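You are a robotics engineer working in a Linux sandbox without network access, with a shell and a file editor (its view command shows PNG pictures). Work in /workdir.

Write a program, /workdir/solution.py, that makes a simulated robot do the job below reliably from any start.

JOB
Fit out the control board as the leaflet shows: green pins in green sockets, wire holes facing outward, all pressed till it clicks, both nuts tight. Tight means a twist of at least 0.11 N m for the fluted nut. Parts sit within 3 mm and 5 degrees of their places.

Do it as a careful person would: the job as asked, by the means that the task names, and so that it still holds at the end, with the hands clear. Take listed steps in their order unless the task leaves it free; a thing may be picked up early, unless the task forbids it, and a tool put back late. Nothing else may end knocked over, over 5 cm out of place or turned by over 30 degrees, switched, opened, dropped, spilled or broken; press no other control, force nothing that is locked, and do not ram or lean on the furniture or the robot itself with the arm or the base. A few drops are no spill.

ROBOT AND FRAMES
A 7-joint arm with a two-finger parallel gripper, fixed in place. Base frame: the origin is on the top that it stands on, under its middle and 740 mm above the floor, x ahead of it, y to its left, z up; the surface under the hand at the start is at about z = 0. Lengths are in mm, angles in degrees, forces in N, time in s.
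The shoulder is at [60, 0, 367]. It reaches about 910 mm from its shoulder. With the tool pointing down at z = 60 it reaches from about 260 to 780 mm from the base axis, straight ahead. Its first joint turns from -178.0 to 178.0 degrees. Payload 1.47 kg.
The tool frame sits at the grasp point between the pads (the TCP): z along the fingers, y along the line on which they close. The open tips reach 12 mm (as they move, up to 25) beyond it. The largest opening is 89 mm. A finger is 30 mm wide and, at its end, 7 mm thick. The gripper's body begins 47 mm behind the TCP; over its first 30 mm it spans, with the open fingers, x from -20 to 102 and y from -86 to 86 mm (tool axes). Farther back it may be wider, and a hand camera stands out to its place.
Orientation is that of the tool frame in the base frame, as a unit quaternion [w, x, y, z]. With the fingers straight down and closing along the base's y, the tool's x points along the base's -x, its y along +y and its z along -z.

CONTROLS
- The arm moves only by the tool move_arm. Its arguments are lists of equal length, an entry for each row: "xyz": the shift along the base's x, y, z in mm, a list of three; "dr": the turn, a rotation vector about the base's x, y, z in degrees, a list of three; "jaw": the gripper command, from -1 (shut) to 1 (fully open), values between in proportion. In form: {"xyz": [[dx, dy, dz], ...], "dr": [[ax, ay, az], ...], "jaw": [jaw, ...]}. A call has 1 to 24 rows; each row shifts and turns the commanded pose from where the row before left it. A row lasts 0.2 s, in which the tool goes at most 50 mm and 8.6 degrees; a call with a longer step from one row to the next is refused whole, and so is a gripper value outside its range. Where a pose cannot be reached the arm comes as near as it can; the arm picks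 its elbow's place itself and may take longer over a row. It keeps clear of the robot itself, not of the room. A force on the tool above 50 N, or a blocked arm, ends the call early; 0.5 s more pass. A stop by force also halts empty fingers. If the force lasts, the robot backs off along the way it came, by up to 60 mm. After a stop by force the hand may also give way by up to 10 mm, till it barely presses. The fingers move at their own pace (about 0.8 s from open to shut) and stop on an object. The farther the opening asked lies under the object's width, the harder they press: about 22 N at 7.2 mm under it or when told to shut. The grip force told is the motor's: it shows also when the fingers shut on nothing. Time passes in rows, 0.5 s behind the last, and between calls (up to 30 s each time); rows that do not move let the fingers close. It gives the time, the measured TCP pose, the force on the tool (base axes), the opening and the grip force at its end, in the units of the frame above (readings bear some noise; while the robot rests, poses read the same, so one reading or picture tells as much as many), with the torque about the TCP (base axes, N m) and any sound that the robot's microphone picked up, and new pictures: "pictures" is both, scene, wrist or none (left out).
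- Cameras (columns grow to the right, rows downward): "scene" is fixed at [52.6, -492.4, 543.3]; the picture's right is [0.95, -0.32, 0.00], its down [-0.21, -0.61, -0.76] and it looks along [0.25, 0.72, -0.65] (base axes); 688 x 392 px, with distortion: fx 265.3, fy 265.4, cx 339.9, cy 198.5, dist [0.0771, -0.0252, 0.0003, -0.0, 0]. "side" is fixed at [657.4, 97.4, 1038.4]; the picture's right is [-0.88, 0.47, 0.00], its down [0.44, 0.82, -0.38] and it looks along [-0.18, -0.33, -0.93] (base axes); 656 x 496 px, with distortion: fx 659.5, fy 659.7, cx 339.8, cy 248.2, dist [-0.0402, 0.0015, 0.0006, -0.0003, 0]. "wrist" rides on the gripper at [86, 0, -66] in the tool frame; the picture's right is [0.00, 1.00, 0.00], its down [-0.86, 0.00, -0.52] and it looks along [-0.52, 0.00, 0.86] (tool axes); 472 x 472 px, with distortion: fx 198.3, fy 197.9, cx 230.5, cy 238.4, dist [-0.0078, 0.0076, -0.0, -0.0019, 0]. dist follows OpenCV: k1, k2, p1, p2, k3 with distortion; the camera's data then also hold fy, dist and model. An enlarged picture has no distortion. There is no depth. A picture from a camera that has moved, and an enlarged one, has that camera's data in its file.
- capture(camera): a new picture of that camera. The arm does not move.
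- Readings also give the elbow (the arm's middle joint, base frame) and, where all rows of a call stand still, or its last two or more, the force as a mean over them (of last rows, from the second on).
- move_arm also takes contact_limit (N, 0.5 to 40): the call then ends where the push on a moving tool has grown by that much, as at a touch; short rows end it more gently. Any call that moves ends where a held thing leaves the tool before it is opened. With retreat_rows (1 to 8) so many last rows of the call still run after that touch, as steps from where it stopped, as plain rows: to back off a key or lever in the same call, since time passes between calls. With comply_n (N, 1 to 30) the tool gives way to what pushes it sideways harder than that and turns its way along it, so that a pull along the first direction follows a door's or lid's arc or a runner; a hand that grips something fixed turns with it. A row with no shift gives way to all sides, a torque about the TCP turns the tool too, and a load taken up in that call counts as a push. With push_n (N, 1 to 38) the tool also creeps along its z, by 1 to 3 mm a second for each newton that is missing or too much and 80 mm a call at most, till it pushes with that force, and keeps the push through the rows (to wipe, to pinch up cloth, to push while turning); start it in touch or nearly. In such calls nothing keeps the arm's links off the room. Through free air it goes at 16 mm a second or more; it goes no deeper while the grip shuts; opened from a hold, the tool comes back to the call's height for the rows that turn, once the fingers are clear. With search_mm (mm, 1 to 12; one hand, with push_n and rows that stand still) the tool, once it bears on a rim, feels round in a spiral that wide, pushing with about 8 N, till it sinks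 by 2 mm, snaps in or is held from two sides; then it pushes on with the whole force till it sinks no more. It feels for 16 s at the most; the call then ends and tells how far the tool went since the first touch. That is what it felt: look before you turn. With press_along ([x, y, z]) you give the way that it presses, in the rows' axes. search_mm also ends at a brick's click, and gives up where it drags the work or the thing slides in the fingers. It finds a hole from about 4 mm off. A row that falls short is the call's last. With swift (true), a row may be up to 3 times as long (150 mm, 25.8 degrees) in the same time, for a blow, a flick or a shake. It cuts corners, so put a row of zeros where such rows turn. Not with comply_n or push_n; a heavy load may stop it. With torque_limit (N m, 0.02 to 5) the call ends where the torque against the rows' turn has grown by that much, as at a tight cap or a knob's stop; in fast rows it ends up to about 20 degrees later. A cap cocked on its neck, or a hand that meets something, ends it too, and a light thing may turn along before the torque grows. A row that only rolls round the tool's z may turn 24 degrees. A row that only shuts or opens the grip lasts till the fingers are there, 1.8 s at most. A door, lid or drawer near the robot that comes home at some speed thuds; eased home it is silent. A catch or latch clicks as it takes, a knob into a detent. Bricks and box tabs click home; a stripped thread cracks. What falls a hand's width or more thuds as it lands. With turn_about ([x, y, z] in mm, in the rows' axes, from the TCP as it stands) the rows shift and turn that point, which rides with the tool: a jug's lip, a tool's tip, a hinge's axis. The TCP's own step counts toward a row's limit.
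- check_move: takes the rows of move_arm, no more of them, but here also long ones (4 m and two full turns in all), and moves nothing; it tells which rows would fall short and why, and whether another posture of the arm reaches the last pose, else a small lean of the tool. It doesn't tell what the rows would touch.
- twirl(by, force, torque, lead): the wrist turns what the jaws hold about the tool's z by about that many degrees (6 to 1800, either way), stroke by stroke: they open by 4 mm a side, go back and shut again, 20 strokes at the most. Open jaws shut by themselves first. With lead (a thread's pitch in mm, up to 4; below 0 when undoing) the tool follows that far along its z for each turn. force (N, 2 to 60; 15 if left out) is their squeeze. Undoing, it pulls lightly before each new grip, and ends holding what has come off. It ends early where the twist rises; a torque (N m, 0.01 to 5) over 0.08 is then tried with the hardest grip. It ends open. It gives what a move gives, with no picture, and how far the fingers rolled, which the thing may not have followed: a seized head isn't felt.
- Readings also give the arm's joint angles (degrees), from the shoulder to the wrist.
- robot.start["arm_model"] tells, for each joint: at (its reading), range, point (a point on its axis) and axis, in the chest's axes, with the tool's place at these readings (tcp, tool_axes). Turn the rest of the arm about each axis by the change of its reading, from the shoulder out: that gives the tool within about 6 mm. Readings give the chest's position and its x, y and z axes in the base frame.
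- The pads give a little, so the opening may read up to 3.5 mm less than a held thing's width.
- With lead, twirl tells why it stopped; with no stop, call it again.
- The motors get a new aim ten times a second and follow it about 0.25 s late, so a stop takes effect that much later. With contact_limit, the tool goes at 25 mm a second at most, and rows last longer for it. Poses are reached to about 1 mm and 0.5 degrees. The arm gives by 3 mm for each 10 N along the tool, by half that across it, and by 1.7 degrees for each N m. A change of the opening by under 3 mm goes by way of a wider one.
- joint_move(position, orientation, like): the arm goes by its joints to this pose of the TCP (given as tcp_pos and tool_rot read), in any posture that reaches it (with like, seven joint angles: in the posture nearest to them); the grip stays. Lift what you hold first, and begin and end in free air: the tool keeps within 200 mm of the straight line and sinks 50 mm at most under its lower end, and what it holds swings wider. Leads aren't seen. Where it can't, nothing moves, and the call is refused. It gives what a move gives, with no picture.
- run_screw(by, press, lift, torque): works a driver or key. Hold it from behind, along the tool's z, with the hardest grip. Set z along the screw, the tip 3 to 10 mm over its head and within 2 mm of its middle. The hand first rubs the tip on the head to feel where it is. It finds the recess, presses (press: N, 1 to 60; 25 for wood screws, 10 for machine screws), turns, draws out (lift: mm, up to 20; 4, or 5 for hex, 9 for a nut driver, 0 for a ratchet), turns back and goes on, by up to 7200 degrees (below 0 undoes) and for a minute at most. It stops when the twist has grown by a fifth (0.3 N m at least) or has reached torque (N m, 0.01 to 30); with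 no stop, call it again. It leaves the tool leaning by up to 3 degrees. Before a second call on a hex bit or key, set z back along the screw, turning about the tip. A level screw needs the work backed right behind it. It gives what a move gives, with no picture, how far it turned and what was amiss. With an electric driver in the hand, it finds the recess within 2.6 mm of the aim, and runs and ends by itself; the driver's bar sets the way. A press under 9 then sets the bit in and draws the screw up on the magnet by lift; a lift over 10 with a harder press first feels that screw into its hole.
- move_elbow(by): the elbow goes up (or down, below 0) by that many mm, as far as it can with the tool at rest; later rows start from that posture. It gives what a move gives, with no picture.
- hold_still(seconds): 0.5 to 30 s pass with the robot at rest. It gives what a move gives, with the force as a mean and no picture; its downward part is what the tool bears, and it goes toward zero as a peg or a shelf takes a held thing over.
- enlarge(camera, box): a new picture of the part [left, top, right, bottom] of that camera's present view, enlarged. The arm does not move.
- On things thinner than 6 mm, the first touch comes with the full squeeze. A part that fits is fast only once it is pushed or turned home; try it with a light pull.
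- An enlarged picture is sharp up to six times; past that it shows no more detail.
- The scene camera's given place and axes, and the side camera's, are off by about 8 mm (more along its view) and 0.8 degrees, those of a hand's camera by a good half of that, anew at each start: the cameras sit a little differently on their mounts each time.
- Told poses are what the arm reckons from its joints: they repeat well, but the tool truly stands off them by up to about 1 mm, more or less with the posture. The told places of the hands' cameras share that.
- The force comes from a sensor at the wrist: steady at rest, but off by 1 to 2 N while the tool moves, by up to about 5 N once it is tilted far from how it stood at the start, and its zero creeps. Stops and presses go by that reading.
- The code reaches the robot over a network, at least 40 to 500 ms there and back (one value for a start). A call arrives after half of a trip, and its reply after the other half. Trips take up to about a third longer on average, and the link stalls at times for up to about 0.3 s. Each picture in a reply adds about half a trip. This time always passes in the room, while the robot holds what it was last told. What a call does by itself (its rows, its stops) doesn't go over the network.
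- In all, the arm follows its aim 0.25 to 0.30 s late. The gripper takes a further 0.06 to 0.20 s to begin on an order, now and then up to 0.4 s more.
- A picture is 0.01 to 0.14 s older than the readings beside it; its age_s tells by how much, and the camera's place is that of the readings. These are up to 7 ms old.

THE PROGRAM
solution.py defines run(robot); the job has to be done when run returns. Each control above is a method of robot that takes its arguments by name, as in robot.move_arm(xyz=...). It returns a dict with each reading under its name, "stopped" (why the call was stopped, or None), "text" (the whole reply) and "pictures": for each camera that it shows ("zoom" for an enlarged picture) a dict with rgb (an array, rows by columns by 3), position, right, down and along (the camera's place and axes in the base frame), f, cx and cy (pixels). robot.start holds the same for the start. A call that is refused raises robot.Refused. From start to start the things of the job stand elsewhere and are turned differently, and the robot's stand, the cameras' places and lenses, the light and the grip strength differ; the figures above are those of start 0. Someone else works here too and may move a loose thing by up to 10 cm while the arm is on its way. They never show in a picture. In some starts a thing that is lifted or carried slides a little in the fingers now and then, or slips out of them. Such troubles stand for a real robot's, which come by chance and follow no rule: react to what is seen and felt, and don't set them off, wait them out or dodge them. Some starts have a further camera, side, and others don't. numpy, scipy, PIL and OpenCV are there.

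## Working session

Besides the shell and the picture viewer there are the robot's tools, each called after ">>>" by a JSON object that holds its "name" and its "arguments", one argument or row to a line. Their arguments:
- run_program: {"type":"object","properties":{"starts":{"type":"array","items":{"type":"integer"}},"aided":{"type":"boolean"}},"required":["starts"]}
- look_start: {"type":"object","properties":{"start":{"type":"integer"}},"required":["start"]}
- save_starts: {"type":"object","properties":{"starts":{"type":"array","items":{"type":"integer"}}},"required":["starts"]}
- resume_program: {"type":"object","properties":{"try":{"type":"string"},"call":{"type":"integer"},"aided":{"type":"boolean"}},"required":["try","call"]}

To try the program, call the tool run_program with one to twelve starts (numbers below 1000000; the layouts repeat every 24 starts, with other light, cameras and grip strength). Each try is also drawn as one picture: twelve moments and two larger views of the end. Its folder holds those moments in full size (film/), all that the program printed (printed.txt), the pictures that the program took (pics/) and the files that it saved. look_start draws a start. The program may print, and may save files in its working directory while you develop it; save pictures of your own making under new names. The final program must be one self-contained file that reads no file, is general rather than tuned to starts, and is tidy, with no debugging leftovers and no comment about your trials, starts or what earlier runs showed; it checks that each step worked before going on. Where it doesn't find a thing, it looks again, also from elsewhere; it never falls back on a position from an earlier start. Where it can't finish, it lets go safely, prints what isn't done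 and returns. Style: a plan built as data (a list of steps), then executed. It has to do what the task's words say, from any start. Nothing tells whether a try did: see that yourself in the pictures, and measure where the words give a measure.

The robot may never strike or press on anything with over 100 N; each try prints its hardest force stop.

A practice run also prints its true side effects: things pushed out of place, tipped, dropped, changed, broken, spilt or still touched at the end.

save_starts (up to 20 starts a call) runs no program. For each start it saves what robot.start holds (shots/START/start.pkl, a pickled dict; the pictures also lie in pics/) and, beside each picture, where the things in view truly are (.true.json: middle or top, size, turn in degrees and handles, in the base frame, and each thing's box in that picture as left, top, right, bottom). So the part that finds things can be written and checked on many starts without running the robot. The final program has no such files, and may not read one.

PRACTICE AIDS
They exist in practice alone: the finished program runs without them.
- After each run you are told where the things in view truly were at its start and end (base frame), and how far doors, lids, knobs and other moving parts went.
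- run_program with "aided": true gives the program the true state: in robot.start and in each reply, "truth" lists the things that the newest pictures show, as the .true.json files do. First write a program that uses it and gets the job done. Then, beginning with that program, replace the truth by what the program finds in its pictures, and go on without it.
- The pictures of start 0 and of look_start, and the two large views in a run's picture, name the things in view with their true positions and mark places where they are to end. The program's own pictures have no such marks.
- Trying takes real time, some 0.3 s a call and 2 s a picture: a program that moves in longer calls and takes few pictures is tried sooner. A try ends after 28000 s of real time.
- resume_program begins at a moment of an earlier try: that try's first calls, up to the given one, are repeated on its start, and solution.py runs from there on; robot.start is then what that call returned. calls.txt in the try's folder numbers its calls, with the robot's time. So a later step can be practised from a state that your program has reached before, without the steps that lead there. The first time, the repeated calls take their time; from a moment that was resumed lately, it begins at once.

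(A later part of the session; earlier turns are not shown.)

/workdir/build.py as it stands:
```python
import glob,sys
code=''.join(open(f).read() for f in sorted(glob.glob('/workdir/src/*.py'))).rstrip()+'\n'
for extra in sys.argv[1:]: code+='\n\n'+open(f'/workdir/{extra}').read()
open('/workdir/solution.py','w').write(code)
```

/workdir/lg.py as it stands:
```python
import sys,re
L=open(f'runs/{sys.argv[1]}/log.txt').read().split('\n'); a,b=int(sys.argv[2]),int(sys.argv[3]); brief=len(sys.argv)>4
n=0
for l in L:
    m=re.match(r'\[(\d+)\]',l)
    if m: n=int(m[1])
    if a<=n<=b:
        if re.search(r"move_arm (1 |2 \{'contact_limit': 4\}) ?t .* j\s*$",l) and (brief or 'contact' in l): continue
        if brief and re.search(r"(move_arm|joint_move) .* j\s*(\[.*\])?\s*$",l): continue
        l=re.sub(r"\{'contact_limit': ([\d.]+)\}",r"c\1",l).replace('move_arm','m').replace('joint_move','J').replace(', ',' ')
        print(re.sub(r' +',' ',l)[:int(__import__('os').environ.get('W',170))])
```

```bash
cd /workdir && W=170 python3 lg.py 038_start66 364 430 b | tail -50; echo ------; W=170 python3 lg.py 038_start99 268 400 b | grep -v sight | head -70
```

```text
[366] m 9 c2.5 t 518.5 [501.8 -52.3 25.1] F [-0.2 -0.1 0.6] w 25.6 0.1 j stopped in row 7: TOUCH 
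[369] sight BLUE_FUSE d [-0.09 0.25 0. ] [ 0.01 -0.01 -0.07] q 0.78 a 0.25
[369] -- close_on vs plan [ 0.25 0.23 -0.58 -0.01 0.05 0.07] marks 228 z 2.7 TRUE flat fuse d [-0.29 -0.48 0.29] yaw 90.0 tilt 90 5s
[374] sight BOARD d [-0.03 0.21 -0. ] [-0. -0. 0.01] q 0.72 a 0.62
[375] slide [0. 0. 0.] pitch 0.0 gain 0.000 n 228 0.0s
[375] -- check_hold TRUE flat fuse d [ 0.62 0.35 -0.47] yaw -122.0 tilt 90 1s
[380] m 15 c2.5 t 541.3 [431.6 -257.1 64.9] F [0.2 -0.2 0.3] w 18.8 21.4 j stopped in row 10: TOUCH 
[384] sight BLUE_FUSE d [0.96 0.86 0. ] [-0. -0. -0.28] q 0.84 a 0.86
[384] search BLUE_FUSE 1 at [ 435.59 -257.03 42.72] yaw 5 tilt 90 q 0.85 a 0.86 0.2s
[384] sight BLUE_FUSE d [0.51 0. 1.31] [-0.28 -2.42 0.11] q 0.86 a 0.86
[384] -- look_again TRUE flat fuse d [-0.55 0.04 -0.65] yaw -130.0 tilt 90 1s
[384] -- set_down 18s
[384] -- choose fuse in 15A: at [ 435.55 -257.04 42.65] lean 60/30 w 18.8 cost 3.9 0s
[388] sight BOARD d [-0.08 -0.25 -0.01] [-0. 0.08 -0.03] q 0.74 a 0.85
[389] sight BLUE_FUSE d [-0.38 -0.17 0. ] [ 0. -0. 0.25] q 0.90 a 0.80
[389] search BLUE_FUSE 1 at [ 435.05 -257.48 42.72] yaw -175 tilt 90 q 0.91 a 0.80 0.2s
[389] sight BLUE_FUSE d [-0.45 0.02 0.77] [ 0.1 -0.33 0. ] q 0.92 a 0.80
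[389] -- look_again TRUE flat fuse d [-0.14 0.48 -0.57] yaw -130.0 tilt 90 1s
[391] sight BLUE_FUSE d [ 0.07 -0.08 0. ] [-0. -0. -0.21] q 0.90 a 0.80
[391] -- look_again TRUE flat fuse d [-0.21 0.56 -0.57] yaw -130.0 tilt 90 1s
[395] sight BLUE_FUSE d [ 0.02 -0.18 0. ] [ 0. -0. -0.08] q 0.75 a 0.73
[395] -- close_on vs plan [-0.42 0.15 0.23 -0.07 -0.14 0.04] marks 85 z 42.6 TRUE flat fuse d [-0.18 -0.06 -0.57] yaw 26.0 tilt 90 4s
[398] J REFUSED it found no way there; nothing moved
[403] slide [-0.06 0. -0.05] pitch 0.0 gain 0.002 n 85 0.0s
[403] -- check_hold TRUE flat fuse d [-0.33 0.13 -0.39] yaw -2.0 tilt 0 1s
[404] sight BOARD d [ 0.22 0.33 -0.02] [-0.04 0.08 0.04] q 0.72 a 0.77
[408] J REFUSED it found no way there; nothing moved
[409] J REFUSED it found no way there; nothing moved
[418] sight BOARD d [-0.17 -0.55 -0. ] [-0.01 0.05 0.03] q 0.73 a 0.85
[419] slide [-1.24 0. 1.83] pitch 0.0 gain 0.224 n 85 0.0s
[419] -- check_hold SLID [-1.24 0. 1.83][ 0. 0. -0.] TRUE flat fuse d [-0.95 0.04 1.6 ] yaw 151.0 tilt 90 1s
[424] m 14 c2.5 t 611.1 [441.4 -258.5 53.9] F [-0.8 0.5 -0.2] w 18.8 27.5 j stopped in row 14: TOUCH 
[428] sight BLUE_FUSE d [-0.29 -0.24 0. ] [-0. -0. -0.17] q 0.74 a 0.78
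[428] search BLUE_FUSE 1 at [ 464.12 -259.71 42.6 ] yaw 164 tilt 90 q 0.74 a 0.77 0.2s
[428] sight BLUE_FUSE d [-0.11 0.01 0.2 ] [ 0.01 -0.12 0.01] q 0.75 a 0.77
[428] -- look_again TRUE flat fuse d [-0.13 -0.28 -0.56] yaw 143.0 tilt 90 1s
[428] -- set_down 23s

------
[268] -- gap_seen 0.5 flip q 0.74/0.56 a 0.94/0.71 TRUE terminal block d [ 0.53 1.14 -0.51] yaw -180.0 tilt 0 2s
[268] -- attempt DONE terminal block in BED 65s
[268] -- standing_in False 0s
[268] -- choose fuse in 15A: at [ 287.1 -143. 3. ] lean 45/None w 12.8 cost 3.0 ROUGH 6s
[272] search BLUE_FUSE 1 at [ 288.7 -141.97 3.05] yaw 152 tilt 90 q 0.69 a 0.93 0.2s
[272] -- look_again TRUE flat fuse d [ 0.33 0.36 -0.07] yaw -88.0 tilt 91 1s
[272] -- choose fuse in 15A: at [ 288.67 -141.36 5.07] lean 0/None w 19.7 cost -1.6 ROUGH 3s
[276] search BLUE_FUSE 1 at [ 289.5 -140.68 2.99] yaw 53 tilt 90 q 0.53 a 0.76 0.2s
[276] -- look_again TRUE flat fuse d [ 0.36 0.04 -0.06] yaw -88.0 tilt 91 1s
[278] -- look_again TRUE flat fuse d [ 0.26 0.59 -0. ] yaw -88.0 tilt 91 1s
[279] m 7 c4 t 309.5 [298.0 -135.0 35.1] F [0.5 0.6 0.8] w 26.0 0.2 j stopped in row 7: TOUCH 
[279] !! close_on TROUBLE the hand was stopped: stopped in row 7: the force on the tool changed by as much as was asked; the commanded pose now lies on the row's line as 
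[279] !! attempt TROUBLE the hand was stopped: stopped in row 7: the force on the tool changed by as much as was asked; the commanded pose now lies on the row's line as f
[285] -- recover 6s
[285] -- standing_in False 0s
[285] -- choose fuse in 15A: at [ 288.74 -141.59 5. ] lean 0/None w 19.9 cost -1.8 ROUGH 3s
[289] search BLUE_FUSE 1 at [ 289.04 -141.86 3.02] yaw 13 tilt 90 q 0.57 a 0.88 0.2s
[289] -- look_again TRUE flat fuse d [ 0.05 0.94 -0.03] yaw -88.0 tilt 91 1s
[291] -- look_again TRUE flat fuse d [ 0.38 0.73 -0.26] yaw -88.0 tilt 91 1s
[293] m 7 c2.5 t 336.7 [288.7 -140.3 29.2] F [0.2 0.5 0.1] w 26.5 0.3 j stopped in row 3: TOUCH 
[296] -- close_on vs plan [ 4.44 -0.04 -1.35 0. -0.12 -0.02] marks 184 z 8.9 TRUE flat fuse d [ 0.66 -2.43 -3.76] yaw -77.0 tilt 89 5s
[303] m 24 c2.5 t 362.9 [444.1 24.1 28.9] F [0.1 0.3 0.2] w 18.9 14.2 j stopped in row 19: TOUCH 
[306] -- lay_aside 16s
[306] -- likenesses blue fuse [] 0s
[310] -- leads blue fuse [array([446. 21. 6.])] 1s
[314] search BLUE_FUSE 3 at [445.56 23.84 3.05] yaw -80 tilt 90 q 0.86 a 0.89 0.4s
[314] -- examine True TRUE flat fuse d [-1.44 3.98 -2.76] yaw -86.0 tilt 90 3s
[314] -- seek blue fuse True 6s
[314] -- choose fuse in 15A: at [445.56 23.84 3.05] lean 0/0 w 18.8 cost 0.9 STAGE 0s
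[318] search BLUE_FUSE 1 at [445.11 23.79 3.07] yaw -85 tilt 90 q 0.82 a 0.79 0.2s
[318] -- look_again TRUE flat fuse d [-0.12 1.2 -0.05] yaw -86.0 tilt 90 1s
[320] -- look_again TRUE flat fuse d [-0.27 1.36 -0.05] yaw -86.0 tilt 90 1s
[324] m 8 c2.5 t 392.4 [445.2 20.6 25.2] F [0.2 0.5 0.2] w 25.6 0.1 j stopped in row 7: TOUCH 
[327] -- close_on vs plan [ 0.05 0.28 -0.34 0.01 0.22 -0.06] marks 166 z 2.7 TRUE flat fuse d [0.41 0.75 0.28] yaw -149.0 tilt 90 5s
[333] slide [0. 0. 0.] pitch 0.0 gain 0.000 n 166 0.0s
[333] -- check_hold TRUE flat fuse d [ 0.52 0.73 -0.33] yaw 153.0 tilt 90 1s
[338] m 14 c2.5 t 412.8 [523.2 -203.0 65.1] F [0.4 0.3 0.0] w 18.9 17.8 j stopped in row 10: TOUCH 
[342] search BLUE_FUSE 1 at [ 526.2 -203.14 42.64] yaw 155 tilt 90 q 0.73 a 0.78 0.2s
[342] -- look_again TRUE flat fuse d [ 0.77 1.14 -0.57] yaw 179.0 tilt 90 1s
[342] -- set_down 15s
[342] -- choose fuse in 15A: at [ 526.23 -203.14 42.57] lean 60/30 w 18.8 cost 3.9 0s
[347] search BLUE_FUSE 1 at [ 526.25 -203.11 42.68] yaw -154 tilt 90 q 0.66 a 0.84 0.2s
[347] -- look_again TRUE flat fuse d [ 0.69 1.11 -0.59] yaw 179.0 tilt 90 1s
[349] -- look_again TRUE flat fuse d [ 0.75 1.31 -0.59] yaw 179.0 tilt 90 1s
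[355] -- close_on vs plan [-0.04 0.07 -0.33 0.01 -0.23 -0. ] marks 64 z 42.6 TRUE flat fuse d [ 0.76 1.18 -0.59] yaw -45.0 tilt 90 4s
[360] J REFUSED it found no way there; nothing moved
[363] J REFUSED it found no way there; nothing moved
[370] slide [-0.06 0. -0.05] pitch 0.0 gain 0.006 n 64 0.0s
[370] -- check_hold TRUE flat fuse d [ 1.09 0.42 -0.41] yaw 0.0 tilt 0 1s
[373] slide [-0.05 0. -0.42] pitch 0.0 gain 0.057 n 64 0.0s
[373] -- check_hold TRUE flat fuse d [ 0.72 0.74 -0.23] yaw 0.0 tilt 0 1s
[377] -- line_up home 54.7 10s
[378] m 19 c4 t 473.4 [432.0 -202.7 59.6] F [1.6 0.4 0.7] w 18.9 19.1 j stopped in row 8: TOUCH 
[380] slide [0. 0. 0.] pitch 0.0 gain 0.000 n 49 0.0s
[380] -- check_hold TRUE flat fuse d [0.95 0.65 0.14] yaw 0.0 tilt 0 1s
[383] slide [-0.06 0. -0.05] pitch 0.0 gain 0.002 n 47 0.0s
[383] -- check_hold TRUE flat fuse d [1.03 0.6 0.81] yaw 0.0 tilt 0 1s
[393] m 22 c14 t 499.3 [435.6 -203.7 61.2] F [-0.2 0.4 1.5] w 0.0 18.0 j stopped in row 22: TOUCH {'heard': 'snap'} 
[397] -- gap_seen 0.3 TRUE flat fuse d [ 0.38 1.01 -0.72] yaw 0.0 tilt 2 2s
[397] -- attempt DONE fuse in 15A 137s
```

```bash
cd /workdir && cat src/k_fit.py src/l_plan.py
```

```text
# ---------------------------------------------------------------- fitting parts

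TIGHT, THREAD_PITCH, STROKE, NUT_WIDTH = 0.15, 0.8, 160, 20.7
SEARCH_RADII, SLOT_STEPS = (1.5, 2, 3), (0, 1.2, -1.2, 0)
SNUG, ROUGHLY_HOME, TRIES = 1.0, 2.5, 40


class Step:
    """A part to be fitted.

    seat: its pose on the board. rise: how far above that it first meets its socket or stud.
    put: brings the held part there. fasten: makes it fast once it stands there, if it needs that.
    """

    def __init__(self, name, kind, seat, rise, put, fasten=None):
        self.name, self.kind, self.seat, self.rise, self.put, self.fasten = name, kind, seat, rise, put, fasten


class Fitter(Hand):
    """Carries out the steps of the plan, and tries again where one goes wrong.

    effort: how many grips and fresh starts each step has taken so far. mishaps: the exceptions after which it tries again.
    """

    def __init__(self, robot):
        super().__init__(robot)
        self.effort, self.mishaps = Counter(), (Trouble, robot.Refused)

    def count_try(self, step):
        self.effort[step] += 1
        if self.effort[step] > TRIES:
            raise Defeat(f"{step.name} did not work in {TRIES} tries")

    def check_place(self, step, slack):
        self.check_board((self.room.board @ step.seat)[:3, 3] + step.rise * UP, max(55, step.kind.body.radius + 10), slack)

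    def line_up(self, step, seat):
        """Brings the held part to just above its place; gives the height of the TCP when it is home."""
        hold, room = self.hold, self.room
        for gap, slack, tries in ((7, 5, 1), (3, 2, 6)):
            self.check_room(room.board @ seat)
            self.check_place(step, slack)
            self.feel_way(hold.tool_for(room.board @ shift(z=step.rise + gap) @ seat), tries)
        return hold.tool_for(room.board @ seat)[2, 3]

    def height_left(self, seat, slack):
        """How far the held part still is above its seat; endlessly far if it has gone aside by more than the slack."""
        if not self.arm.clicked:
            self.arm.wait()
        if self.arm.clicked:
            return 0.0
        self.check_hold()
        offset = (inv(self.room.board @ seat) @ self.arm.pose @ self.hold.pose)[:3, 3]
        return max(offset[2], 0.0) if norm(offset[:2]) < slack else np.inf

    def lift_off(self, step, home):
        """Takes the held part off its socket or stud again; False if it sticks."""
        return not self.arm.move(shift(z=home + step.rise + 12 - self.arm.pose[2, 3]) @ self.arm.pose, pace=2, contact_limit=8)

    def lower_in(self, step, seat, force, bite=2, slack=3.5, must_click=False):
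        """Lowers the held part into its socket or onto its stud, at least by the bite, and lets go.

        Where it lands on the rim it is pushed, then made to feel round, then lined up anew.
        One that must click, and gets all the way down without, has gone beside its socket.
        """
        arm, rim = self.arm, step.rise - bite
        self.hover(self.hold.tool_for(self.room.board @ seat))
        for radius in SEARCH_RADII:
            home = self.line_up(step, seat)
            self.lower(home - 5, force)
            if rim < self.height_left(seat, slack) < np.inf:
                self.push(force)
                if rim < self.height_left(seat, slack) < np.inf:
                    self.push(force, search_mm=radius)
                if not arm.clicked:
                    self.lower(home - 5, force / 2)
                if not arm.clicked:
                    self.check_place(step, 6)
            if must_click and not arm.clicked:
                self.push(force + 5)
            left = self.height_left(seat, slack)
            if arm.clicked or left < rim and (not must_click or radius == SEARCH_RADII[-1] and left > 1.2):
                return self.let_go(self.room.board @ shift(z=left) @ seat)
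            if not self.lift_off(step, home):
                break
        raise Trouble("the part found no way in")

    def slot_in(self, step, seat):
        """Lowers a fuse's blades into their slot and lets go; where they meet the rim, it is tried a little to either side."""
        self.hover(self.hold.tool_for(self.room.board @ seat))
        for aside in SLOT_STEPS:
            home = self.line_up(step, shift(x=aside) @ seat)
            self.lower(home - 5, 4)
            if self.height_left(seat, 3) < step.rise - 0.4 and not self.arm.clicked:
                self.push(8)
            left = self.height_left(seat, 3)
            if self.arm.clicked or 1.5 < left < step.rise - 1.4:
                return self.let_go(self.room.board @ shift(z=left) @ seat)
            if not self.lift_off(step, home):
                break
        raise Trouble("the fuse found no way in")

    def click_on(self, step, seat):
        self.lower_in(step, seat, 9, must_click=True)

    def push_on(self, step, seat):
        self.lower_in(step, seat, 14, must_click=True)

    def plug_in(self, step, seat):
        self.lower_in(step, seat, 9)

    def slip_on(self, step, seat):
        self.lower_in(step, seat, 5, bite=10, slack=7)

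    def press_home(self, step, thing):
        """Presses on the part's top with the fingertips, unless it has clicked already."""
        arm, body = self.arm, step.kind.body
        if arm.clicked:
            return
        opening = max(0.0, 2 * body.high[:2].min() - 16)
        thing.pose = self.room.board @ step.seat
        tops = [shift(z=body.high[2] + tip_reach(opening)) @ turn(z=yaw) @ TOOL_DOWN for yaw in (0, 180, 25, -25, 155, -155)]
        top = next((top for top in tops if self.has_room(shift(z=3) @ thing.pose @ top, opening, opening)), None)
        if top is None:
            raise Trouble("there is no room to press the part")
        arm.grip(opening)
        self.hover(thing.pose @ top)
        self.check_board(thing.pose[:3, 3], 55, 3)
        tool = self.room.board @ step.seat @ top
        for force in (14, 24):
            self.feel_way(shift(z=step.rise + 3) @ tool, tries=3)
            self.lower(tool[2, 3] - 3 - 0.3 * force, force)
            if arm.clicked:
                break
        self.draw_back()
        if not (thing.has_clicked or "snap" in arm.sounds):
            raise Trouble("the part did not click home")

    def has_turning_room(self, tool):
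        sweep = [turned_about(tool[:3, 3], z=-yaw) @ tool for yaw in range(-10, STROKE + 20, 20)]
        return self.room.posture(*sweep) is not None and all(self.has_room(pose, NUT_WIDTH + 10, NUT_WIDTH + 12) for pose in sweep)

    def turned_for_strokes(self, step, tool):
        """The nut's seat, turned so that the tool (a pose in the nut's frame) has room for whole strokes from there."""
        seats = [step.seat @ turn(z=yaw) for yaw in range(0, 360, 15)]
        seats.sort(key=lambda seat: norm(six_of(inv(self.arm.pose) @ self.room.board @ seat @ tool)[3:]))
        seat = next((seat for seat in seats if self.has_turning_room(self.room.board @ shift(z=2) @ seat @ tool)), None)
        if seat is None:
            raise Trouble("there is no room to turn the nut")
        return seat

    def start_thread(self, step, _):
        """Sets the held nut on its stud and gives it a first turn under a light push."""
        arm, hold = self.arm, self.hold
        seat = self.turned_for_strokes(step, inv(hold.pose))
        self.hover(hold.tool_for(self.room.board @ seat))
        self.lower(self.line_up(step, seat), 3)
        if not self.is_holding():
            raise Trouble("the nut has slipped out of the fingers")
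        place = self.room.board @ shift(z=step.rise - 1) @ seat
        arm.rows(np.zeros((20, 3)), [[0, 0, -STROKE / 20]] * 20, push_n=4, turn_about=((place - arm.pose)[:3, 3] * [1, 1, 0]).tolist())
        self.let_go(place @ turn(z=-STROKE))

    def tighten(self, step, thing):
        """Runs the nut down its stud till the twist has risen to what is asked."""
        grip = shift(z=4.5 + tip_reach(NUT_WIDTH)) @ TOOL_DOWN
        for _ in range(4):
            seat = self.turned_for_strokes(step, grip)
            self.arm.grip(NUT_WIDTH + 10)
            self.hover(self.room.board @ seat @ grip)
            self.gap_seen(step, thing)
            self.feel_way(shift(z=15) @ self.room.board @ seat @ grip)
            self.feel_way(self.room.board @ seat @ grip, tries=3)
            tight = self.arm.twirl(1300, TIGHT, THREAD_PITCH)
            self.draw_back()
            if tight:
                return
        raise Trouble("the nut did not get tight")

    def gap_seen(self, step, thing):
        """How far above or beside its place the part's top is seen to be."""
        room, body = self.room, step.kind.body
        self.check_board((room.board @ step.seat)[:3, 3], max(55, body.radius + 10), 5)
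        seat = room.board @ step.seat
        view, others = self.look_at(body, seat), self.scene(thing)
        guesses = product((0, 4), (0, 12, 24)) if step.kind is NUT else [(0, 0)]
        best = max((sight(body, seat @ shift(z=height) @ turn(z=yaw), view, [0.5, 0.5, 2, 1, 1, 3], others) for height, yaw in guesses),
                   key=Sighting.merit)
        if best.merit() < (0.35 if thing.has_clicked else 0.65):
            raise Trouble("the part is not seen in its place")
        gap = (best.pose - seat) @ [0, 0, body.high[2], 1]
        return max(gap[2], norm(gap[:2]))

    def standing_in(self, step):
        """The loose part that is seen to stand in the step's place, unless it has been tried enough to make it fast."""
        room = self.room
        for thing in [thing for thing in room.loose if thing.kind is step.kind and thing.tries < 2]:
            if norm((thing.middle() - (room.board @ step.seat)[:3, 3])[:2]) < 8 and self.scout.look_down_on(thing.middle(), 60, 220):
                self.check_board(thing.middle(), 70, 5)
                self.look_again(thing, 4)
                offsets = [six_of(inv(room.board @ step.seat @ alike) @ thing.pose) for alike in step.kind.symmetries]
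                aside, tilt = (3, 15) if thing.has_clicked else (1.6, 8)
                if any(norm(offset[:2]) < aside and norm(offset[3:5]) < tilt and abs(offset[5]) < 20 for offset in offsets):
                    return thing
        return None

    def choose(self, step):
        """The part to take for a step, and how; one that lies on the board comes first."""
        room = self.room
        if all(thing.kind is not step.kind for thing in room.loose):
            if not any(self.scout.seek(step.kind, room.board[:3, 3], aside) for aside in (12, -12)):
                raise Defeat(f"no {step.kind.name} was found")
        things = [thing for thing in room.loose if thing.kind is step.kind]
        things = list(filter(room.is_on_board, things)) or things
        things.sort(key=lambda thing: abs(norm(thing.middle() - self.arm.kinematics.foot) - 500))
        for room.berth in BERTHS:
            for shunned, share, thing in product([self.shunned, ()] if self.shunned else [()], (1, 0.6), things):
                carry = None if thing.askew else Planner(room, thing, step.seat, share * step.kind.firm, shunned).first_carry()
                if carry:
                    return thing, carry
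            for thing in things:
                carry = Planner(room, thing, step.seat, 0, self.shunned).rough_carry()
                if carry:
                    return thing, carry
        if self.effort[step] > 2:
            self.drag_clear(things[0])
        for thing in things:
            self.lose(thing)
        raise Trouble(f"the {step.kind.name} could not be gripped where it lay")

    def fetch(self, step):
        """Takes a part to the step's place, with a new grip on the way where that is needed."""
        for _ in range(8):
            self.count_try(step)
            (thing, carry), board = self.choose(step), self.room.board
            if not self.pick_up(thing, carry):
                continue
            if self.heed_pops():
                raise Trouble("a fitted part has come loose")
            if carry.goal is None:
                self.lay_aside()
                self.seek_lost()
            elif carry.goal.onward:
                self.set_down(carry.goal.pose, carry.goal.rest)
            else:
                self.arm.sounds.clear()
                step.put(self, step, inv(board) @ carry.goal.pose)
                return thing
        raise Trouble("the part could not be brought into a fit grip")

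    def heed_pops(self):
        """Where something was heard to come loose, the clicked parts next to the fingers count as loose again."""
        room, before = self.room, len(self.room.fitted)
        while self.arm.pops:
            fingers = KDTree(self.arm.pops.pop())
            for step in [step for step in room.fitted if step.fasten is Fitter.press_home]:
                if fingers.query(apply(room.board @ step.seat, step.kind.body.outline))[0].min() < 5:
                    room.doubt(step)
        return len(room.fitted) < before

    def attempt(self, step):
        self.arm.sounds.clear()
        thing = self.standing_in(step) or self.fetch(step)
        thing.tries += 1
        if step.fasten:
            step.fasten(self, step, thing)
        thing.has_clicked |= "snap" in self.arm.sounds
        if self.gap_seen(step, thing) > (SNUG if thing.has_clicked and thing.tries < 2 else ROUGHLY_HOME):
            raise Trouble("the part does not sit home")
        self.room.accept(step, thing)
        self.shunned.clear()

    def look_over(self, steps):
        """Looks once more at fitted parts; one that has been pushed up or over since counts as loose again."""
        for step in steps:
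            if self.scout.look_down_on((self.room.board @ step.seat)[:3, 3], 60, 200):
                thing = self.room.doubt(step)
                with suppress(Trouble):
                    if self.gap_seen(step, thing) < SNUG:
                        self.room.accept(step, thing)

    def seek_lost(self):
        while self.lost:
            thing = self.lost.pop()
            self.scout.seek(thing.kind, thing.middle() * [1, 1, 0])

    def recover(self):
        self.free_hand()
        self.room.berth = BERTHS[0]
        self.scout.follow_board()
        self.seek_lost()

    def still_to_do(self, plan):
        self.heed_pops()
        return [step for step in plan if step not in self.room.fitted]

    def work_through(self, plan):
        upset = False
        while self.still_to_do(plan):
            step = self.still_to_do(plan)[0]
            try:
                if upset:
                    self.recover()
                self.attempt(step)
                upset = False
            except self.mishaps as trouble:
                print(f"{step.name}: {trouble}")
                self.shunned.append(self.aim)
                self.count_try(step)
                upset = True

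    def withdraw(self):
        """Leaves the hand empty and clear of the board."""
        for _ in range(3):
            try:
                self.free_hand()
                return self.scout.travel(self.scout.station(self.scout.bearing, DOWNWARD))
            except self.mishaps as trouble:
                print(f"withdrawing: {trouble}")
                self.shunned.append(self.aim)
        if self.is_holding():
            self.lower(15, 2.5)
            self.let_go(self.arm.pose @ self.hold.pose)


# ---------------------------------------------------------------- the plan

def module(name, kind, socket, put=Fitter.click_on):
    return Step(name, kind, shift(*socket) @ shift(z=-6.1), 6.1, put, Fitter.press_home)


def plug(name, kind, socket, depth, put=Fitter.plug_in):
    return Step(name, kind, shift(*socket, POCKET_TOP - depth), depth, put, Fitter.press_home)


def on_studs(name, kind, place, height, put=Fitter.slip_on, fasten=None):
    return Step(name, kind, shift(*place, height), STUD_TOP - height, put, fasten)


BRACKET_MIDDLE, SPACER_TOP = np.mean(STUDS, axis=0), PCB_TOP + 31.8
BRACKET_TOP = SPACER_TOP + 8
PLAN = [
    module("driver in X", AXIS_DRIVER, DRIVER_SOCKETS[0]),
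    module("driver in Y", AXIS_DRIVER, DRIVER_SOCKETS[1]),
    module("driver in Z", AXIS_DRIVER, DRIVER_SOCKETS[2]),
    module("driver in E0", EXTRUDER_DRIVER, DRIVER_SOCKETS[3]),
    module("driver in E1", EXTRUDER_DRIVER, DRIVER_SOCKETS[4]),
    plug("terminal block in IN", GREEN_TERMINAL, TERMINAL_SOCKETS[0], 8),
    plug("terminal block in BED", GREEN_TERMINAL, TERMINAL_SOCKETS[1], 8),
    plug("terminal block in HOT", ORANGE_TERMINAL, TERMINAL_SOCKETS[2], 8),
    plug("fuse in 15A", BLUE_FUSE, FUSE_SOCKETS[0], 6.7, Fitter.slot_in),
    plug("fuse in 10A", RED_FUSE, FUSE_SOCKETS[1], 6.7, Fitter.slot_in),
    module("radio module", RADIO, RADIO_SOCKET, Fitter.push_on),
    on_studs("first spacer", SPACER, STUDS[0], PCB_TOP),
    on_studs("second spacer", SPACER, STUDS[1], PCB_TOP),
    on_studs("fan bracket", BRACKET, BRACKET_MIDDLE, SPACER_TOP),
    on_studs("first nut", NUT, STUDS[0], BRACKET_TOP, Fitter.start_thread, Fitter.tighten),
    on_studs("second nut", NUT, STUDS[1], BRACKET_TOP, Fitter.start_thread, Fitter.tighten),
    Step("fan", FAN, shift(*BRACKET_MIDDLE, BRACKET_TOP), 5, Fitter.click_on, Fitter.press_home),
]


def run(robot):
    fitter = Fitter(robot)
    try:
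        fitter.scout.survey([step.kind for step in PLAN])
        fitter.work_through(PLAN)
        fitter.look_over([step for step in PLAN if step.put in (Fitter.plug_in, Fitter.slot_in)])
        fitter.work_through(PLAN)
    except (Defeat, *fitter.mishaps) as trouble:
        print(f"Stopped: {trouble}.")
    fitter.withdraw()
    undone = [step.name for step in fitter.still_to_do(PLAN)]
    print("Not done: " + ", ".join(undone) if undone else "The board is fitted out.")
```

```bash
cd /workdir && cat src/j_hand.py; sed -n 225,362p src/i_scout.py
```

```text
# ---------------------------------------------------------------- picking up and setting down

SQUEEZE, DRAG = 8.0, 30.0
AT_REST, PROPPED, ASKEW = [3, 3, 0.02, 0.05, 0.05, 4], [3, 3, 0.5, 4, 4, 4], [3, 3, 3, 8, 8, 4]


class Hold:
    """A part in the fingers: its pose in the tool frame, as first taken and as it is now; and the tries to put it back."""

    def __init__(self, thing, width, pose, marks):
        self.thing, self.body, self.width, self.marks = thing, thing.kind.body, width, marks
        self.taken, self.pose, self.tries = pose, pose, 0

    def span(self):
        """The opening that clears the whole part."""
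        return 2 * np.abs(apply(self.pose, self.body.points)[:, 1]).max()

    def tool_for(self, pose):
        return pose @ inv(self.pose)


def farthest_shift(body, before, after):
    return norm(apply(before, body.points) - apply(after, body.points), axis=1).max()


class Hand:
    """Takes parts from the bench and moves them about, by sight and touch.

    aim: the pose that the hand last made for. shunned: the latest aims that ended in trouble.
    """

    def __init__(self, robot):
        self.arm = Arm(robot)
        self.eye, self.room = Eye(robot, self.arm), Room(self.arm.kinematics)
        self.scout, self.hold, self.lost = Scout(self.arm, self.eye, self.room), None, []
        self.aim, self.shunned = self.arm.pose, deque(maxlen=2)

    def scene(self, without=None):
        return [(fingers_body(self.arm.opening), self.arm.pose)] + self.room.scene(without)

    def look_at(self, body, pose, margin=5):
        return self.eye.look(apply(pose, body.middle), 1.15 * body.radius + margin)

    def has_room(self, tool, width, opening, without=None):
        """Whether the hand can get to a pose along its own axis without touching anything."""
        points = self.room.obstacles(without) - [0, 0, 0, 0.8]
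        return (room_ahead(tool, hand_boxes(width, opening), points, 0, np.zeros(1), DRAW_BACK)[0] > -1
                and self.room.posture(tool, hover_over(tool)) is not None)

    def hover(self, tool):
        self.aim, joints = tool, self.room.posture(tool, hover_over(tool))
        if joints is None:
            raise Trouble("the place is out of reach")
        self.scout.travel(hover_over(tool), joints, self.hold and apply(self.hold.pose, self.hold.body.points))

    def feel_way(self, goal, tries=1):
        """Goes to a goal close by and stops at any touch; further tries work against the play of the joints."""
        for tried in range(tries):
            if self.arm.move(goal, pace=5, contact_limit=4):
                raise Trouble(f"the hand was stopped: {self.arm.reading['stopped']}")
            askew = np.radians(six_of(goal @ inv(self.arm.pose))[5]) * (self.hold.body.radius if self.hold else 0)
            if norm([*(goal - self.arm.pose)[:2, 3], askew]) < 0.4 + 0.08 * tried:
                break

    def lower(self, height, force):
        """Goes down gently to a height of the TCP; True if it met that force on the way."""
        return self.arm.move(shift(z=height - self.arm.pose[2, 3]) @ self.arm.pose, pace=0.8, contact_limit=force) is not None

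    def push(self, force, **options):
        self.arm.wait(6, push_n=force, press_along=[0, 0, -1], **options)

    def draw_back(self):
        away = hover_over(self.arm.pose)
        if not self.arm.move(self.arm.pose @ shift(z=-25), pace=5, contact_limit=8):
            self.arm.move(away)

    def check_board(self, point, radius, slack):
        room, hold = self.room, self.hold
        view = self.eye.look(point, radius)
        others = self.scene()[:1] + room.scene()[1:] + ([(hold.body, self.arm.pose @ hold.pose)] if hold else [])
        sighting = sight_board(room.board, view, [2, 2, 0.04, 0.1, 0.1, 0.7], others, slack)
        if sighting.merit() < 0.47 or sighting.agreement < 0:
            raise Trouble("the board is not where it was seen")
        room.move_board(sighting.pose)

    def look_again(self, thing, slack):
        """Brings the pose of a loose part up to date; with much slack it may also have tilted, turned or toppled."""
        kind, body = thing.kind, thing.kind.body
        view, others = self.look_at(body, thing.pose, 2 * slack), self.scene(thing)
        best = sight(body, thing.pose, view, PROPPED if thing.askew else AT_REST, others, slack)
        if slack > 3:
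            level = shift(z=apply(thing.pose, body.points)[:, 2].min() - BENCH_TOP) if self.room.is_on_board(thing) else np.eye(4)
            rests = [level @ rest for rest in (kind.rests[:1] if best.quality > 0.6 else kind.rests)]
            rival = search(body, rests, view, thing.middle(), 2 * slack, others)
            best = rival if rival.merit() > best.merit() + 0.08 else best
            rival = sight(body, best.pose, view, ASKEW, others)
            propped = angle_between(rival.pose[2, :3], best.pose[2, :3]) > 2.5 or rival.pose[2, 3] > best.pose[2, 3] + 2
            if propped and rival.merit() > best.merit() + 0.12:
                best, thing.askew = rival, True
        if best.quality < 0.6 and not best.is_convincing():
            self.lose(thing)
            raise Trouble(f"the {kind.name} is not where it was expected")
        thing.pose = best.pose

    def pick_up(self, thing, carry):
        """Takes a part with the planned grip; False if it lies otherwise than the plan assumed."""
        arm, body, planned = self.arm, thing.kind.body, thing.pose
        self.hover(planned @ carry.tool)
        arm.grip(carry.opening)
        if self.room.is_on_board(thing):
            self.check_board(thing.middle(), 70, 5)
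        self.look_again(thing, 4)
        if farthest_shift(body, planned, thing.pose) > 3 + 0.05 * body.radius:
            return False
        self.feel_way(thing.pose @ carry.tool @ shift(z=-28))
        self.look_again(thing, 2)
        self.close_on(thing, carry)
        lifted = hover_over(arm.pose)
        if arm.move(shift(z=LIFT) @ arm.pose, pace=5, contact_limit=8) or arm.move(lifted, pace=15) or not self.is_holding():
            raise Trouble(f"the {thing.kind.name} did not come up with the hand")
        return True

    def close_on(self, thing, carry):
        arm, body = self.arm, thing.kind.body
        goal, bottom = thing.pose @ carry.tool, apply(thing.pose, body.points)[:, 2].min()
        for perch in self.room.perches(thing.kind):
            if norm(perch[:3, 3] - thing.middle()) < 8:
                goal = goal @ shift(y=np.clip(apply(inv(goal), perch[:3, 3])[1], -2, 2))
        line_of_sight = self.eye.camera(arm.pose)[:3, 3] - thing.middle()
        self.feel_way(shift(z=3) @ goal, tries=3)
        on_bench = bottom < 2 and fingertip_height(goal, carry.width) < bottom + 1.5
        if self.lower(goal[2, 3] - (2.5 if on_bench else 0), 2.5):
            if arm.pose[2, 3] > goal[2, 3] + 2.5:
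                raise Trouble("the fingers were stopped short of the part")
            if on_bench:
                higher = fingertip_height(arm.pose, arm.opening) - bottom
                felt = shift(*line_of_sight * higher / line_of_sight[2])
                thing.pose, goal = felt @ thing.pose, felt @ goal
            arm.move(shift(z=0.2 + tip_reach(carry.width) - tip_reach(arm.opening)) @ arm.pose)
        arm.grip(carry.width - SQUEEZE)
        if not -3.5 < arm.opening - carry.width < 2:
            arm.grip(carry.opening)
            raise Trouble(f"the fingers did not close on the {thing.kind.name} as planned")
        view, others = self.look_at(body, thing.pose), self.scene(thing)
        centred = carry.tool @ motion(six_of(inv(goal) @ arm.pose) * [1, 0, 1, 0, 1, 0])
        standing = sight(body, arm.pose @ inv(centred), view, [1.5, 1.5, 0.03, 0.1, 0.1, 0.3], others, 1.5)
        marks = edge_marks(body, standing.pose, view, others[0], self.room.board_scene())
        self.room.loose.remove(thing)
        self.hold = Hold(thing, arm.opening, inv(arm.pose) @ standing.pose, marks)

    def drags(self, thing):
        """Poses of the shut hand with a fingertip's edge on the part, each with a shift toward more room; the best first."""
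        body, points, foot = thing.kind.body, self.room.obstacles(thing), self.arm.kinematics.foot
        outline = apply(thing.pose, body.outline)
        top = np.r_[apply(thing.pose, body.weight)[:2], outline[:, 2].max()]
        walls = KDTree(points[points[:, 2] > min(outline[:, 2].min() + 2, PCB_TOP), :2])

        def merit(way):
            space = [min(walls.query((outline + part * way)[:, :2])[0].min(), 15) for part in (0.15, 0.3, 0.6, 1)]
            return sum(space) - 0.1 * abs(norm(top + way - foot) - 500)

        for way, lean, yaw in product(sorted(ring(0, DRAG), key=merit)[:-6:-1], (30, -30, 50), (180, 140, 220, 100, 260, 50, 310, 0)):
            edge = shift(*top) @ turn(z=heading(top - foot) + yaw) @ turn(y=lean) @ TOOL_DOWN
            tool = edge @ shift(15 * np.sign(lean), 0, -tip_reach(0))
            if not is_like(tool, self.shunned) and all(self.has_room(shift(*part * way) @ tool, 0, 0, thing) for part in (0, 0.5, 1)):
                yield tool, way

    def drag_clear(self, thing):
        """Drags a part that can't be gripped where it lies; it is to be looked for again afterwards."""
        arm, planned = self.arm, thing.middle()
        for tool, way in islice(self.drags(thing), 1):
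            self.hover(tool)
            arm.grip(FULL_OPENING / 2)
            self.look_again(thing, 4)
            if norm(thing.middle() - planned) < 4:
                tool = shift(*thing.middle() - planned) @ tool
                arm.grip(0)
                self.feel_way(shift(z=6) @ tool, tries=2)
                if self.lower(tool[2, 3] - 6, 2):
                    arm.rows([way / 15] * 15, np.zeros((15, 3)), push_n=3, press_along=[0, 0, -1], contact_limit=5)
                self.draw_back()

    def is_holding(self):
        return self.hold is not None and self.arm.opening > self.hold.width - 0.75 * SQUEEZE

    def check_hold(self):
        """Looks how the part sits in the fingers; True if it has slid, and then the hold is brought up to date."""
        arm, hold = self.arm, self.hold
        if not self.is_holding():
            raise Trouble(f"the {hold.thing.kind.name} has slipped out of the fingers")
        view = self.look_at(hold.body, arm.pose @ hold.taken)
        points = apply(arm.pose, hold.marks.points)
        shown = cast(self.room.board_scene(), view, view.project(points))[0] > view.depth(points) + 3
        if shown.sum() > 20:
            slide, gain = slide_of(Marks(hold.marks.points[shown], hold.marks.normals[shown]), view, arm.pose)
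            hold.pose = slide @ hold.taken if gain > 0.1 else hold.taken
        return farthest_shift(hold.body, hold.taken, hold.pose) > 1

    def give_up_hold(self, pose):
        thing, self.hold = self.hold.thing, None
        thing.pose, thing.askew, thing.tries, thing.has_clicked = pose, False, 0, False
        self.room.loose.append(thing)

    def let_go(self, pose, opening=0.0):
        self.arm.grip(max(opening, self.hold.width + FINGER_PLAY))
        self.give_up_hold(pose)
        self.draw_back()

    def check_room(self, pose):
        """Makes sure that the part is still held so that it can be brought to a pose."""
        hold = self.hold
        if self.check_hold() and not self.has_room(shift(z=1) @ hold.tool_for(pose), hold.width, hold.width + FINGER_PLAY):
            raise Trouble("the part has slid too far in the fingers")

    def set_down(self, pose, rest):
        """Lets the held part go in a pose, from which it is to come to rest in another or the same."""
        hold, fall = self.hold, inv(pose) @ rest
        self.hover(hold.tool_for(pose))
        if self.room.is_over_board(pose[:3, 3], 3):
            board = self.room.board
            self.check_board(pose[:3, 3], 70, 5)
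            pose = self.room.board @ inv(board) @ pose
        self.check_room(pose)
        goal = hold.tool_for(pose)
        self.feel_way(shift(z=LIFT) @ goal)
        self.feel_way(shift(z=6) @ goal, tries=3)
        self.lower(goal[2, 3] - 4, 2.5)
        if self.arm.pose[2, 3] > goal[2, 3] + 4:
            raise Trouble("the hand was stopped before the part was down")
        self.let_go(pose @ fall, hold.span() + 4)
        self.look_again(hold.thing, 4)

    def spare_stands(self):
        """Poses in which the held part can be set down: where it lay, on a terminal block or at a spare spot."""
        room, hold, kind = self.room, self.hold, self.hold.thing.kind
        poses = [] if room.is_on_board(hold.thing) else [hold.thing.pose]
        poses += [perch @ turn(z=yaw) @ kind.rests[0] @ alike
                  for perch, alike, yaw in product(room.perches(kind), kind.symmetries, (0, 180))]
        poses += [shift(*spot) @ turn(z=yaw) @ rest @ alike
                  for rest, spot, alike, yaw in product(kind.rests, room.spare_spots(), kind.symmetries, range(0, 360, 45))]
        for pose in poses:
            tool = hold.tool_for(pose)
            if tool[2, 2] < -0.3 and abs(tool[2, 1]) < 0.3 and fingertip_height(tool, hold.width) > -1.5:
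                if not is_like(tool, self.shunned) and self.has_room(shift(z=3) @ tool, hold.width, hold.width + FINGER_PLAY):
                    yield pose

    def lay_aside(self):
        """Lowers the hand onto the bench at a spare spot and opens it, however the part sits in the fingers."""
        for spot, yaw in product(self.room.spare_spots(), (180, 135, 225, 90, 270)):
            tool = shift(*spot + 60 * UP) @ turn(z=heading(spot - self.arm.kinematics.foot) + yaw) @ TOOL_DOWN
            if self.has_room(tool, self.hold.width, FULL_OPENING):
                self.hover(tool)
                self.feel_way(tool)
                self.lower(15, 2.5)
                thing = self.hold.thing
                self.let_go(self.arm.pose @ self.hold.pose, FULL_OPENING / 2)
                return self.lose(thing)
        raise Trouble("there is no room to lay the part aside")

    def lose(self, thing):
        self.room.loose.remove(thing)
        self.lost.append(thing)

    def free_hand(self):
        """Gets the hand clear and empty."""
        arm, hold = self.arm, self.hold
        if self.is_holding():
            if arm.move(shift(z=max(0.0, 135 - arm.pose[2, 3])) @ arm.pose, pace=5, contact_limit=8) and self.is_holding():
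                return self.let_go(arm.pose @ hold.pose)
        if self.is_holding():
            hold.tries += 1
            pose = next(self.spare_stands(), None) if hold.tries <= 2 else None
            return self.lay_aside() if pose is None else self.set_down(pose, pose)
        if hold:
            self.give_up_hold(arm.pose @ hold.pose)
            self.lose(hold.thing)
        if arm.pose[2, 3] < 120:
            self.draw_back()


        seen, bare = np.zeros((2, len(grid)), bool)
        for view, mask in self.tiles.values():
            pixels = view.project(grid)
            shown = view.shows(pixels) & (view.depth(grid) > 50)
            seen[shown] |= ~view.lookup(silhouette(self.room.scene(), view, 3), pixels[shown])
            bare[shown] |= view.lookup(mask, pixels[shown])
        unknown = (seen & ~bare).reshape(600, 600)
        unknown = ndimage.binary_opening(unknown, np.ones((2, 2))) & ~ndimage.binary_erosion(unknown, iterations=5)
        unknown, bare = grid[unknown.ravel()], thinned(grid[bare], 15)
        for body, pose in self.room.scene():
            unknown = unknown[~is_within(body, pose, unknown, 6)]
        self.room.clutter = thinned(unknown, 4) + 7 * UP
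        tree = KDTree(self.level)
        self.room.bare = bare[np.all([tree.query(bare + offset)[0] < 20 for offset in ring(0, 45)[::3]], axis=0)]

    def look_down_on(self, place, radius, distance=340):
        """A picture from well above a place, or None if the hand can't get there."""
        bearing = heading(place - self.arm.kinematics.foot)
        for lean, yaw in product((15, 35, 55, -5, -25), (180, 220, 140, 260, 100, 300, 60, 0)):
            if self.visit(self.viewpoint(place, bearing + yaw, lean, distance)):
                self.arm.grip(FULL_OPENING)
                return self.eye.look(place, radius)
        return None

    def follow_board(self):
        """Makes sure of the board's place, and looks round for it if it has been moved."""
        room, known = self.room, self.room.board
        view = self.look_down_on(apply(known, [0, -15, PCB_TOP]), 125)
        if view:
            sighting = sight_board(known, view, [5, 5, 0.3, 0.15, 0.15, 3], room.scene()[1:], 10)
            if sighting.quality > 0.55 and sighting.agreement > 0.4:
                return room.move_board(sighting.pose)
        for place in sorted(self.stations(), key=lambda place: abs(place[0] - self.bearing)):
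            pose = self.spot_board(0.5) if self.visit(self.station(*place)) else None
            if pose is not None:
                return room.move_board(pose)
        raise Trouble("the control board was not found again")

    def leads(self, kind, view, near):
        """The places of patches of the kind's colour that nothing known explains: the nearest on the bench, then those on the board."""
        if view is None:
            return []
        body, scene, bare, on_bench, on_board = kind.body, self.room.scene(), self.bare_mask(view), [], []
        evidence = colour_evidence(view.image)[..., kind.colours].max(-1)
        mask = (evidence > 0.3 + np.maximum(explained(view, scene), 0)) & ~self.eye.hand_mask(view)
        for spot, area in blobs(view, ndimage.binary_opening(mask, np.ones((3, 3))), 0.15 * body.radius ** 2, 4 * body.radius ** 2, 0):
            depth = min(cast(scene, view, view.project([spot]))[0][0], view.depth(spot))
            spot += (view.camera[:3, 3] - spot) * (1 - (depth - 6) / view.depth(spot))
            if self.room.is_over_board(spot, 10):
                on_board.append(spot)
            elif norm(spot - near) < 110 or (norm(self.room.bare - spot, axis=1) < 70).any() and stands_free(spot, area, view, bare):
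                on_bench.append(spot)
        unknown = [[spot for spot in spots if not self.is_known(kind, spot)] for spots in (on_bench, on_board)]
        return [spot for spots in unknown for spot in sorted(spots, key=lambda spot: norm((spot - near)[:2]))[:4]]

    def likenesses(self, kind, place):
        """Where something on the board round a place is shaped like the part, if anywhere."""
        place = np.r_[place[:2], PCB_TOP + 12]
        view = self.room.is_over_board(place, 10) and self.look_down_on(place, kind.body.radius + 40, kind.body.radius + 190)
        if not view:
            return []
        sighting = search_askew(kind.body, view, place, 35, [(fingers_body(self.arm.opening), self.arm.pose)] + self.room.scene())
        return [apply(sighting.pose, kind.body.middle)] if sighting.merit() > 0.4 else []

    def second_look(self, body, pose, first, radius):
        """A body's pose as found from the first view and one beside it; None if that one doesn't bear it out."""
        for aside in ring(0, 80)[[0, 12, 6, 18]] @ self.room.board[:3, :3].T:
            if self.visit(shift(*aside) @ self.arm.pose):
                return triangulated(body, pose, first, self.eye.look(apply(pose, body.middle), radius), self.room.scene())
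        return pose

    def examine(self, kind, spot):
        """Looks from close by whether a part lies at a spot, in whatever way; True if it does."""
        body, room = kind.body, self.room
        radius, within = 1.4 * body.radius + 10, 0.5 * body.radius + 5
        view = self.look_down_on(spot, radius, 150 + radius) or self.look_down_on(spot, radius)
        if view is None:
            return False
        scene = [(fingers_body(self.arm.opening), self.arm.pose)] + room.scene()
        best = flat = search(body, kind.rests, view, spot, within, scene)
        on_board, cluttered = room.is_over_board(apply(flat.pose, body.middle), 3), len(room.clutter_round(spot, 25)) > 10
        if on_board or cluttered or room.is_over_board(spot, body.radius) or 0.3 < flat.merit() < 0.7:
            askew = search_askew(body, view, spot, within, scene)
            best = askew if on_board or askew.merit() > flat.merit() + 0.1 else flat
        thing = Thing(kind, best.pose, askew=best is not flat)
        repeats = sum(found is kind and norm((place - thing.middle())[:2]) < 6 for found, place in self.finds)
        if not best.is_convincing() or self.is_known(kind, thing.middle()) or repeats >= 2:
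            return False
        self.finds.append((kind, thing.middle()))
        if thing.askew or cluttered:
            pose = self.second_look(body, thing.pose, view, radius)
            if pose is None and thing.askew and not on_board and best.merit() < 0.75:
                return False
            if pose is not None and (thing.askew or apply(pose, body.middle)[2] > thing.middle()[2] + 2):
                thing.pose, thing.askew = pose, True
        room.loose.append(thing)
        return True

    def seek(self, kind, near, aside=0):
        """Looks for a part round a place, on the board, from every station, then closely all over the board; True if it is found."""
        def spots():
            yield from self.likenesses(kind, near)
            yield from self.leads(kind, self.look_down_on(near, 170), near)
            yield from self.leads(kind, self.look_down_on(self.room.board[:3, 3], 130, 240), near)
            for bearing, lean in sorted(self.stations(), key=lambda place: norm(self.station(*place)[:2, 3] - near[:2])):
                yield from self.leads(kind, self.station_view(bearing + aside, lean), near)
            tiles = apply(self.room.board, list(product((-62, 0, 62), (-58, 0, 58), [0])))
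            for tile in sorted(tiles, key=lambda tile: norm(tile - near)):
                yield from self.likenesses(kind, tile + aside)

        examined = []
        for spot in spots():
            if all(norm(spot - other) > 10 for other in examined):
                examined.append(spot)
                if self.examine(kind, spot):
                    return True
        self.finds.clear()
        return False

    def survey(self, kinds):
        self.arm.move(shift(z=max(0.0, 380 - self.arm.pose[2, 3])) @ self.arm.pose)
        self.find_board()
        self.bearing = heading(self.room.board[:3, 3] - self.arm.kinematics.foot)
        for place in [(self.bearing + a, FAR_OUT) for a in (35, 0, -35)] + self.stations():
            self.take_pair(*place)
        self.map_tall_things()
        self.calibrate()
        self.map_tall_things()
        wanted = list(kinds)
        for place in self.stations():
            self.hunt(wanted, place, False)
        for place in self.stations():
            if wanted:
                self.hunt(wanted, (place[0] + 12, place[1]), True)
        self.map_tall_things()
        self.map_clutter()
```

```bash
cd /workdir && python3 build.py && python3 tmp/unused.py; python3 -c "import solution"; cp solution.py data/solution_v74.py; rm -rf data/src_v74; cp -r src data/src_v74; awk '{ if (length($0)>m) m=length($0) } END {print m}' solution.py
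```

```text
def run 2324
global _
local stage {'tipped'}
138 0 2336
138
```

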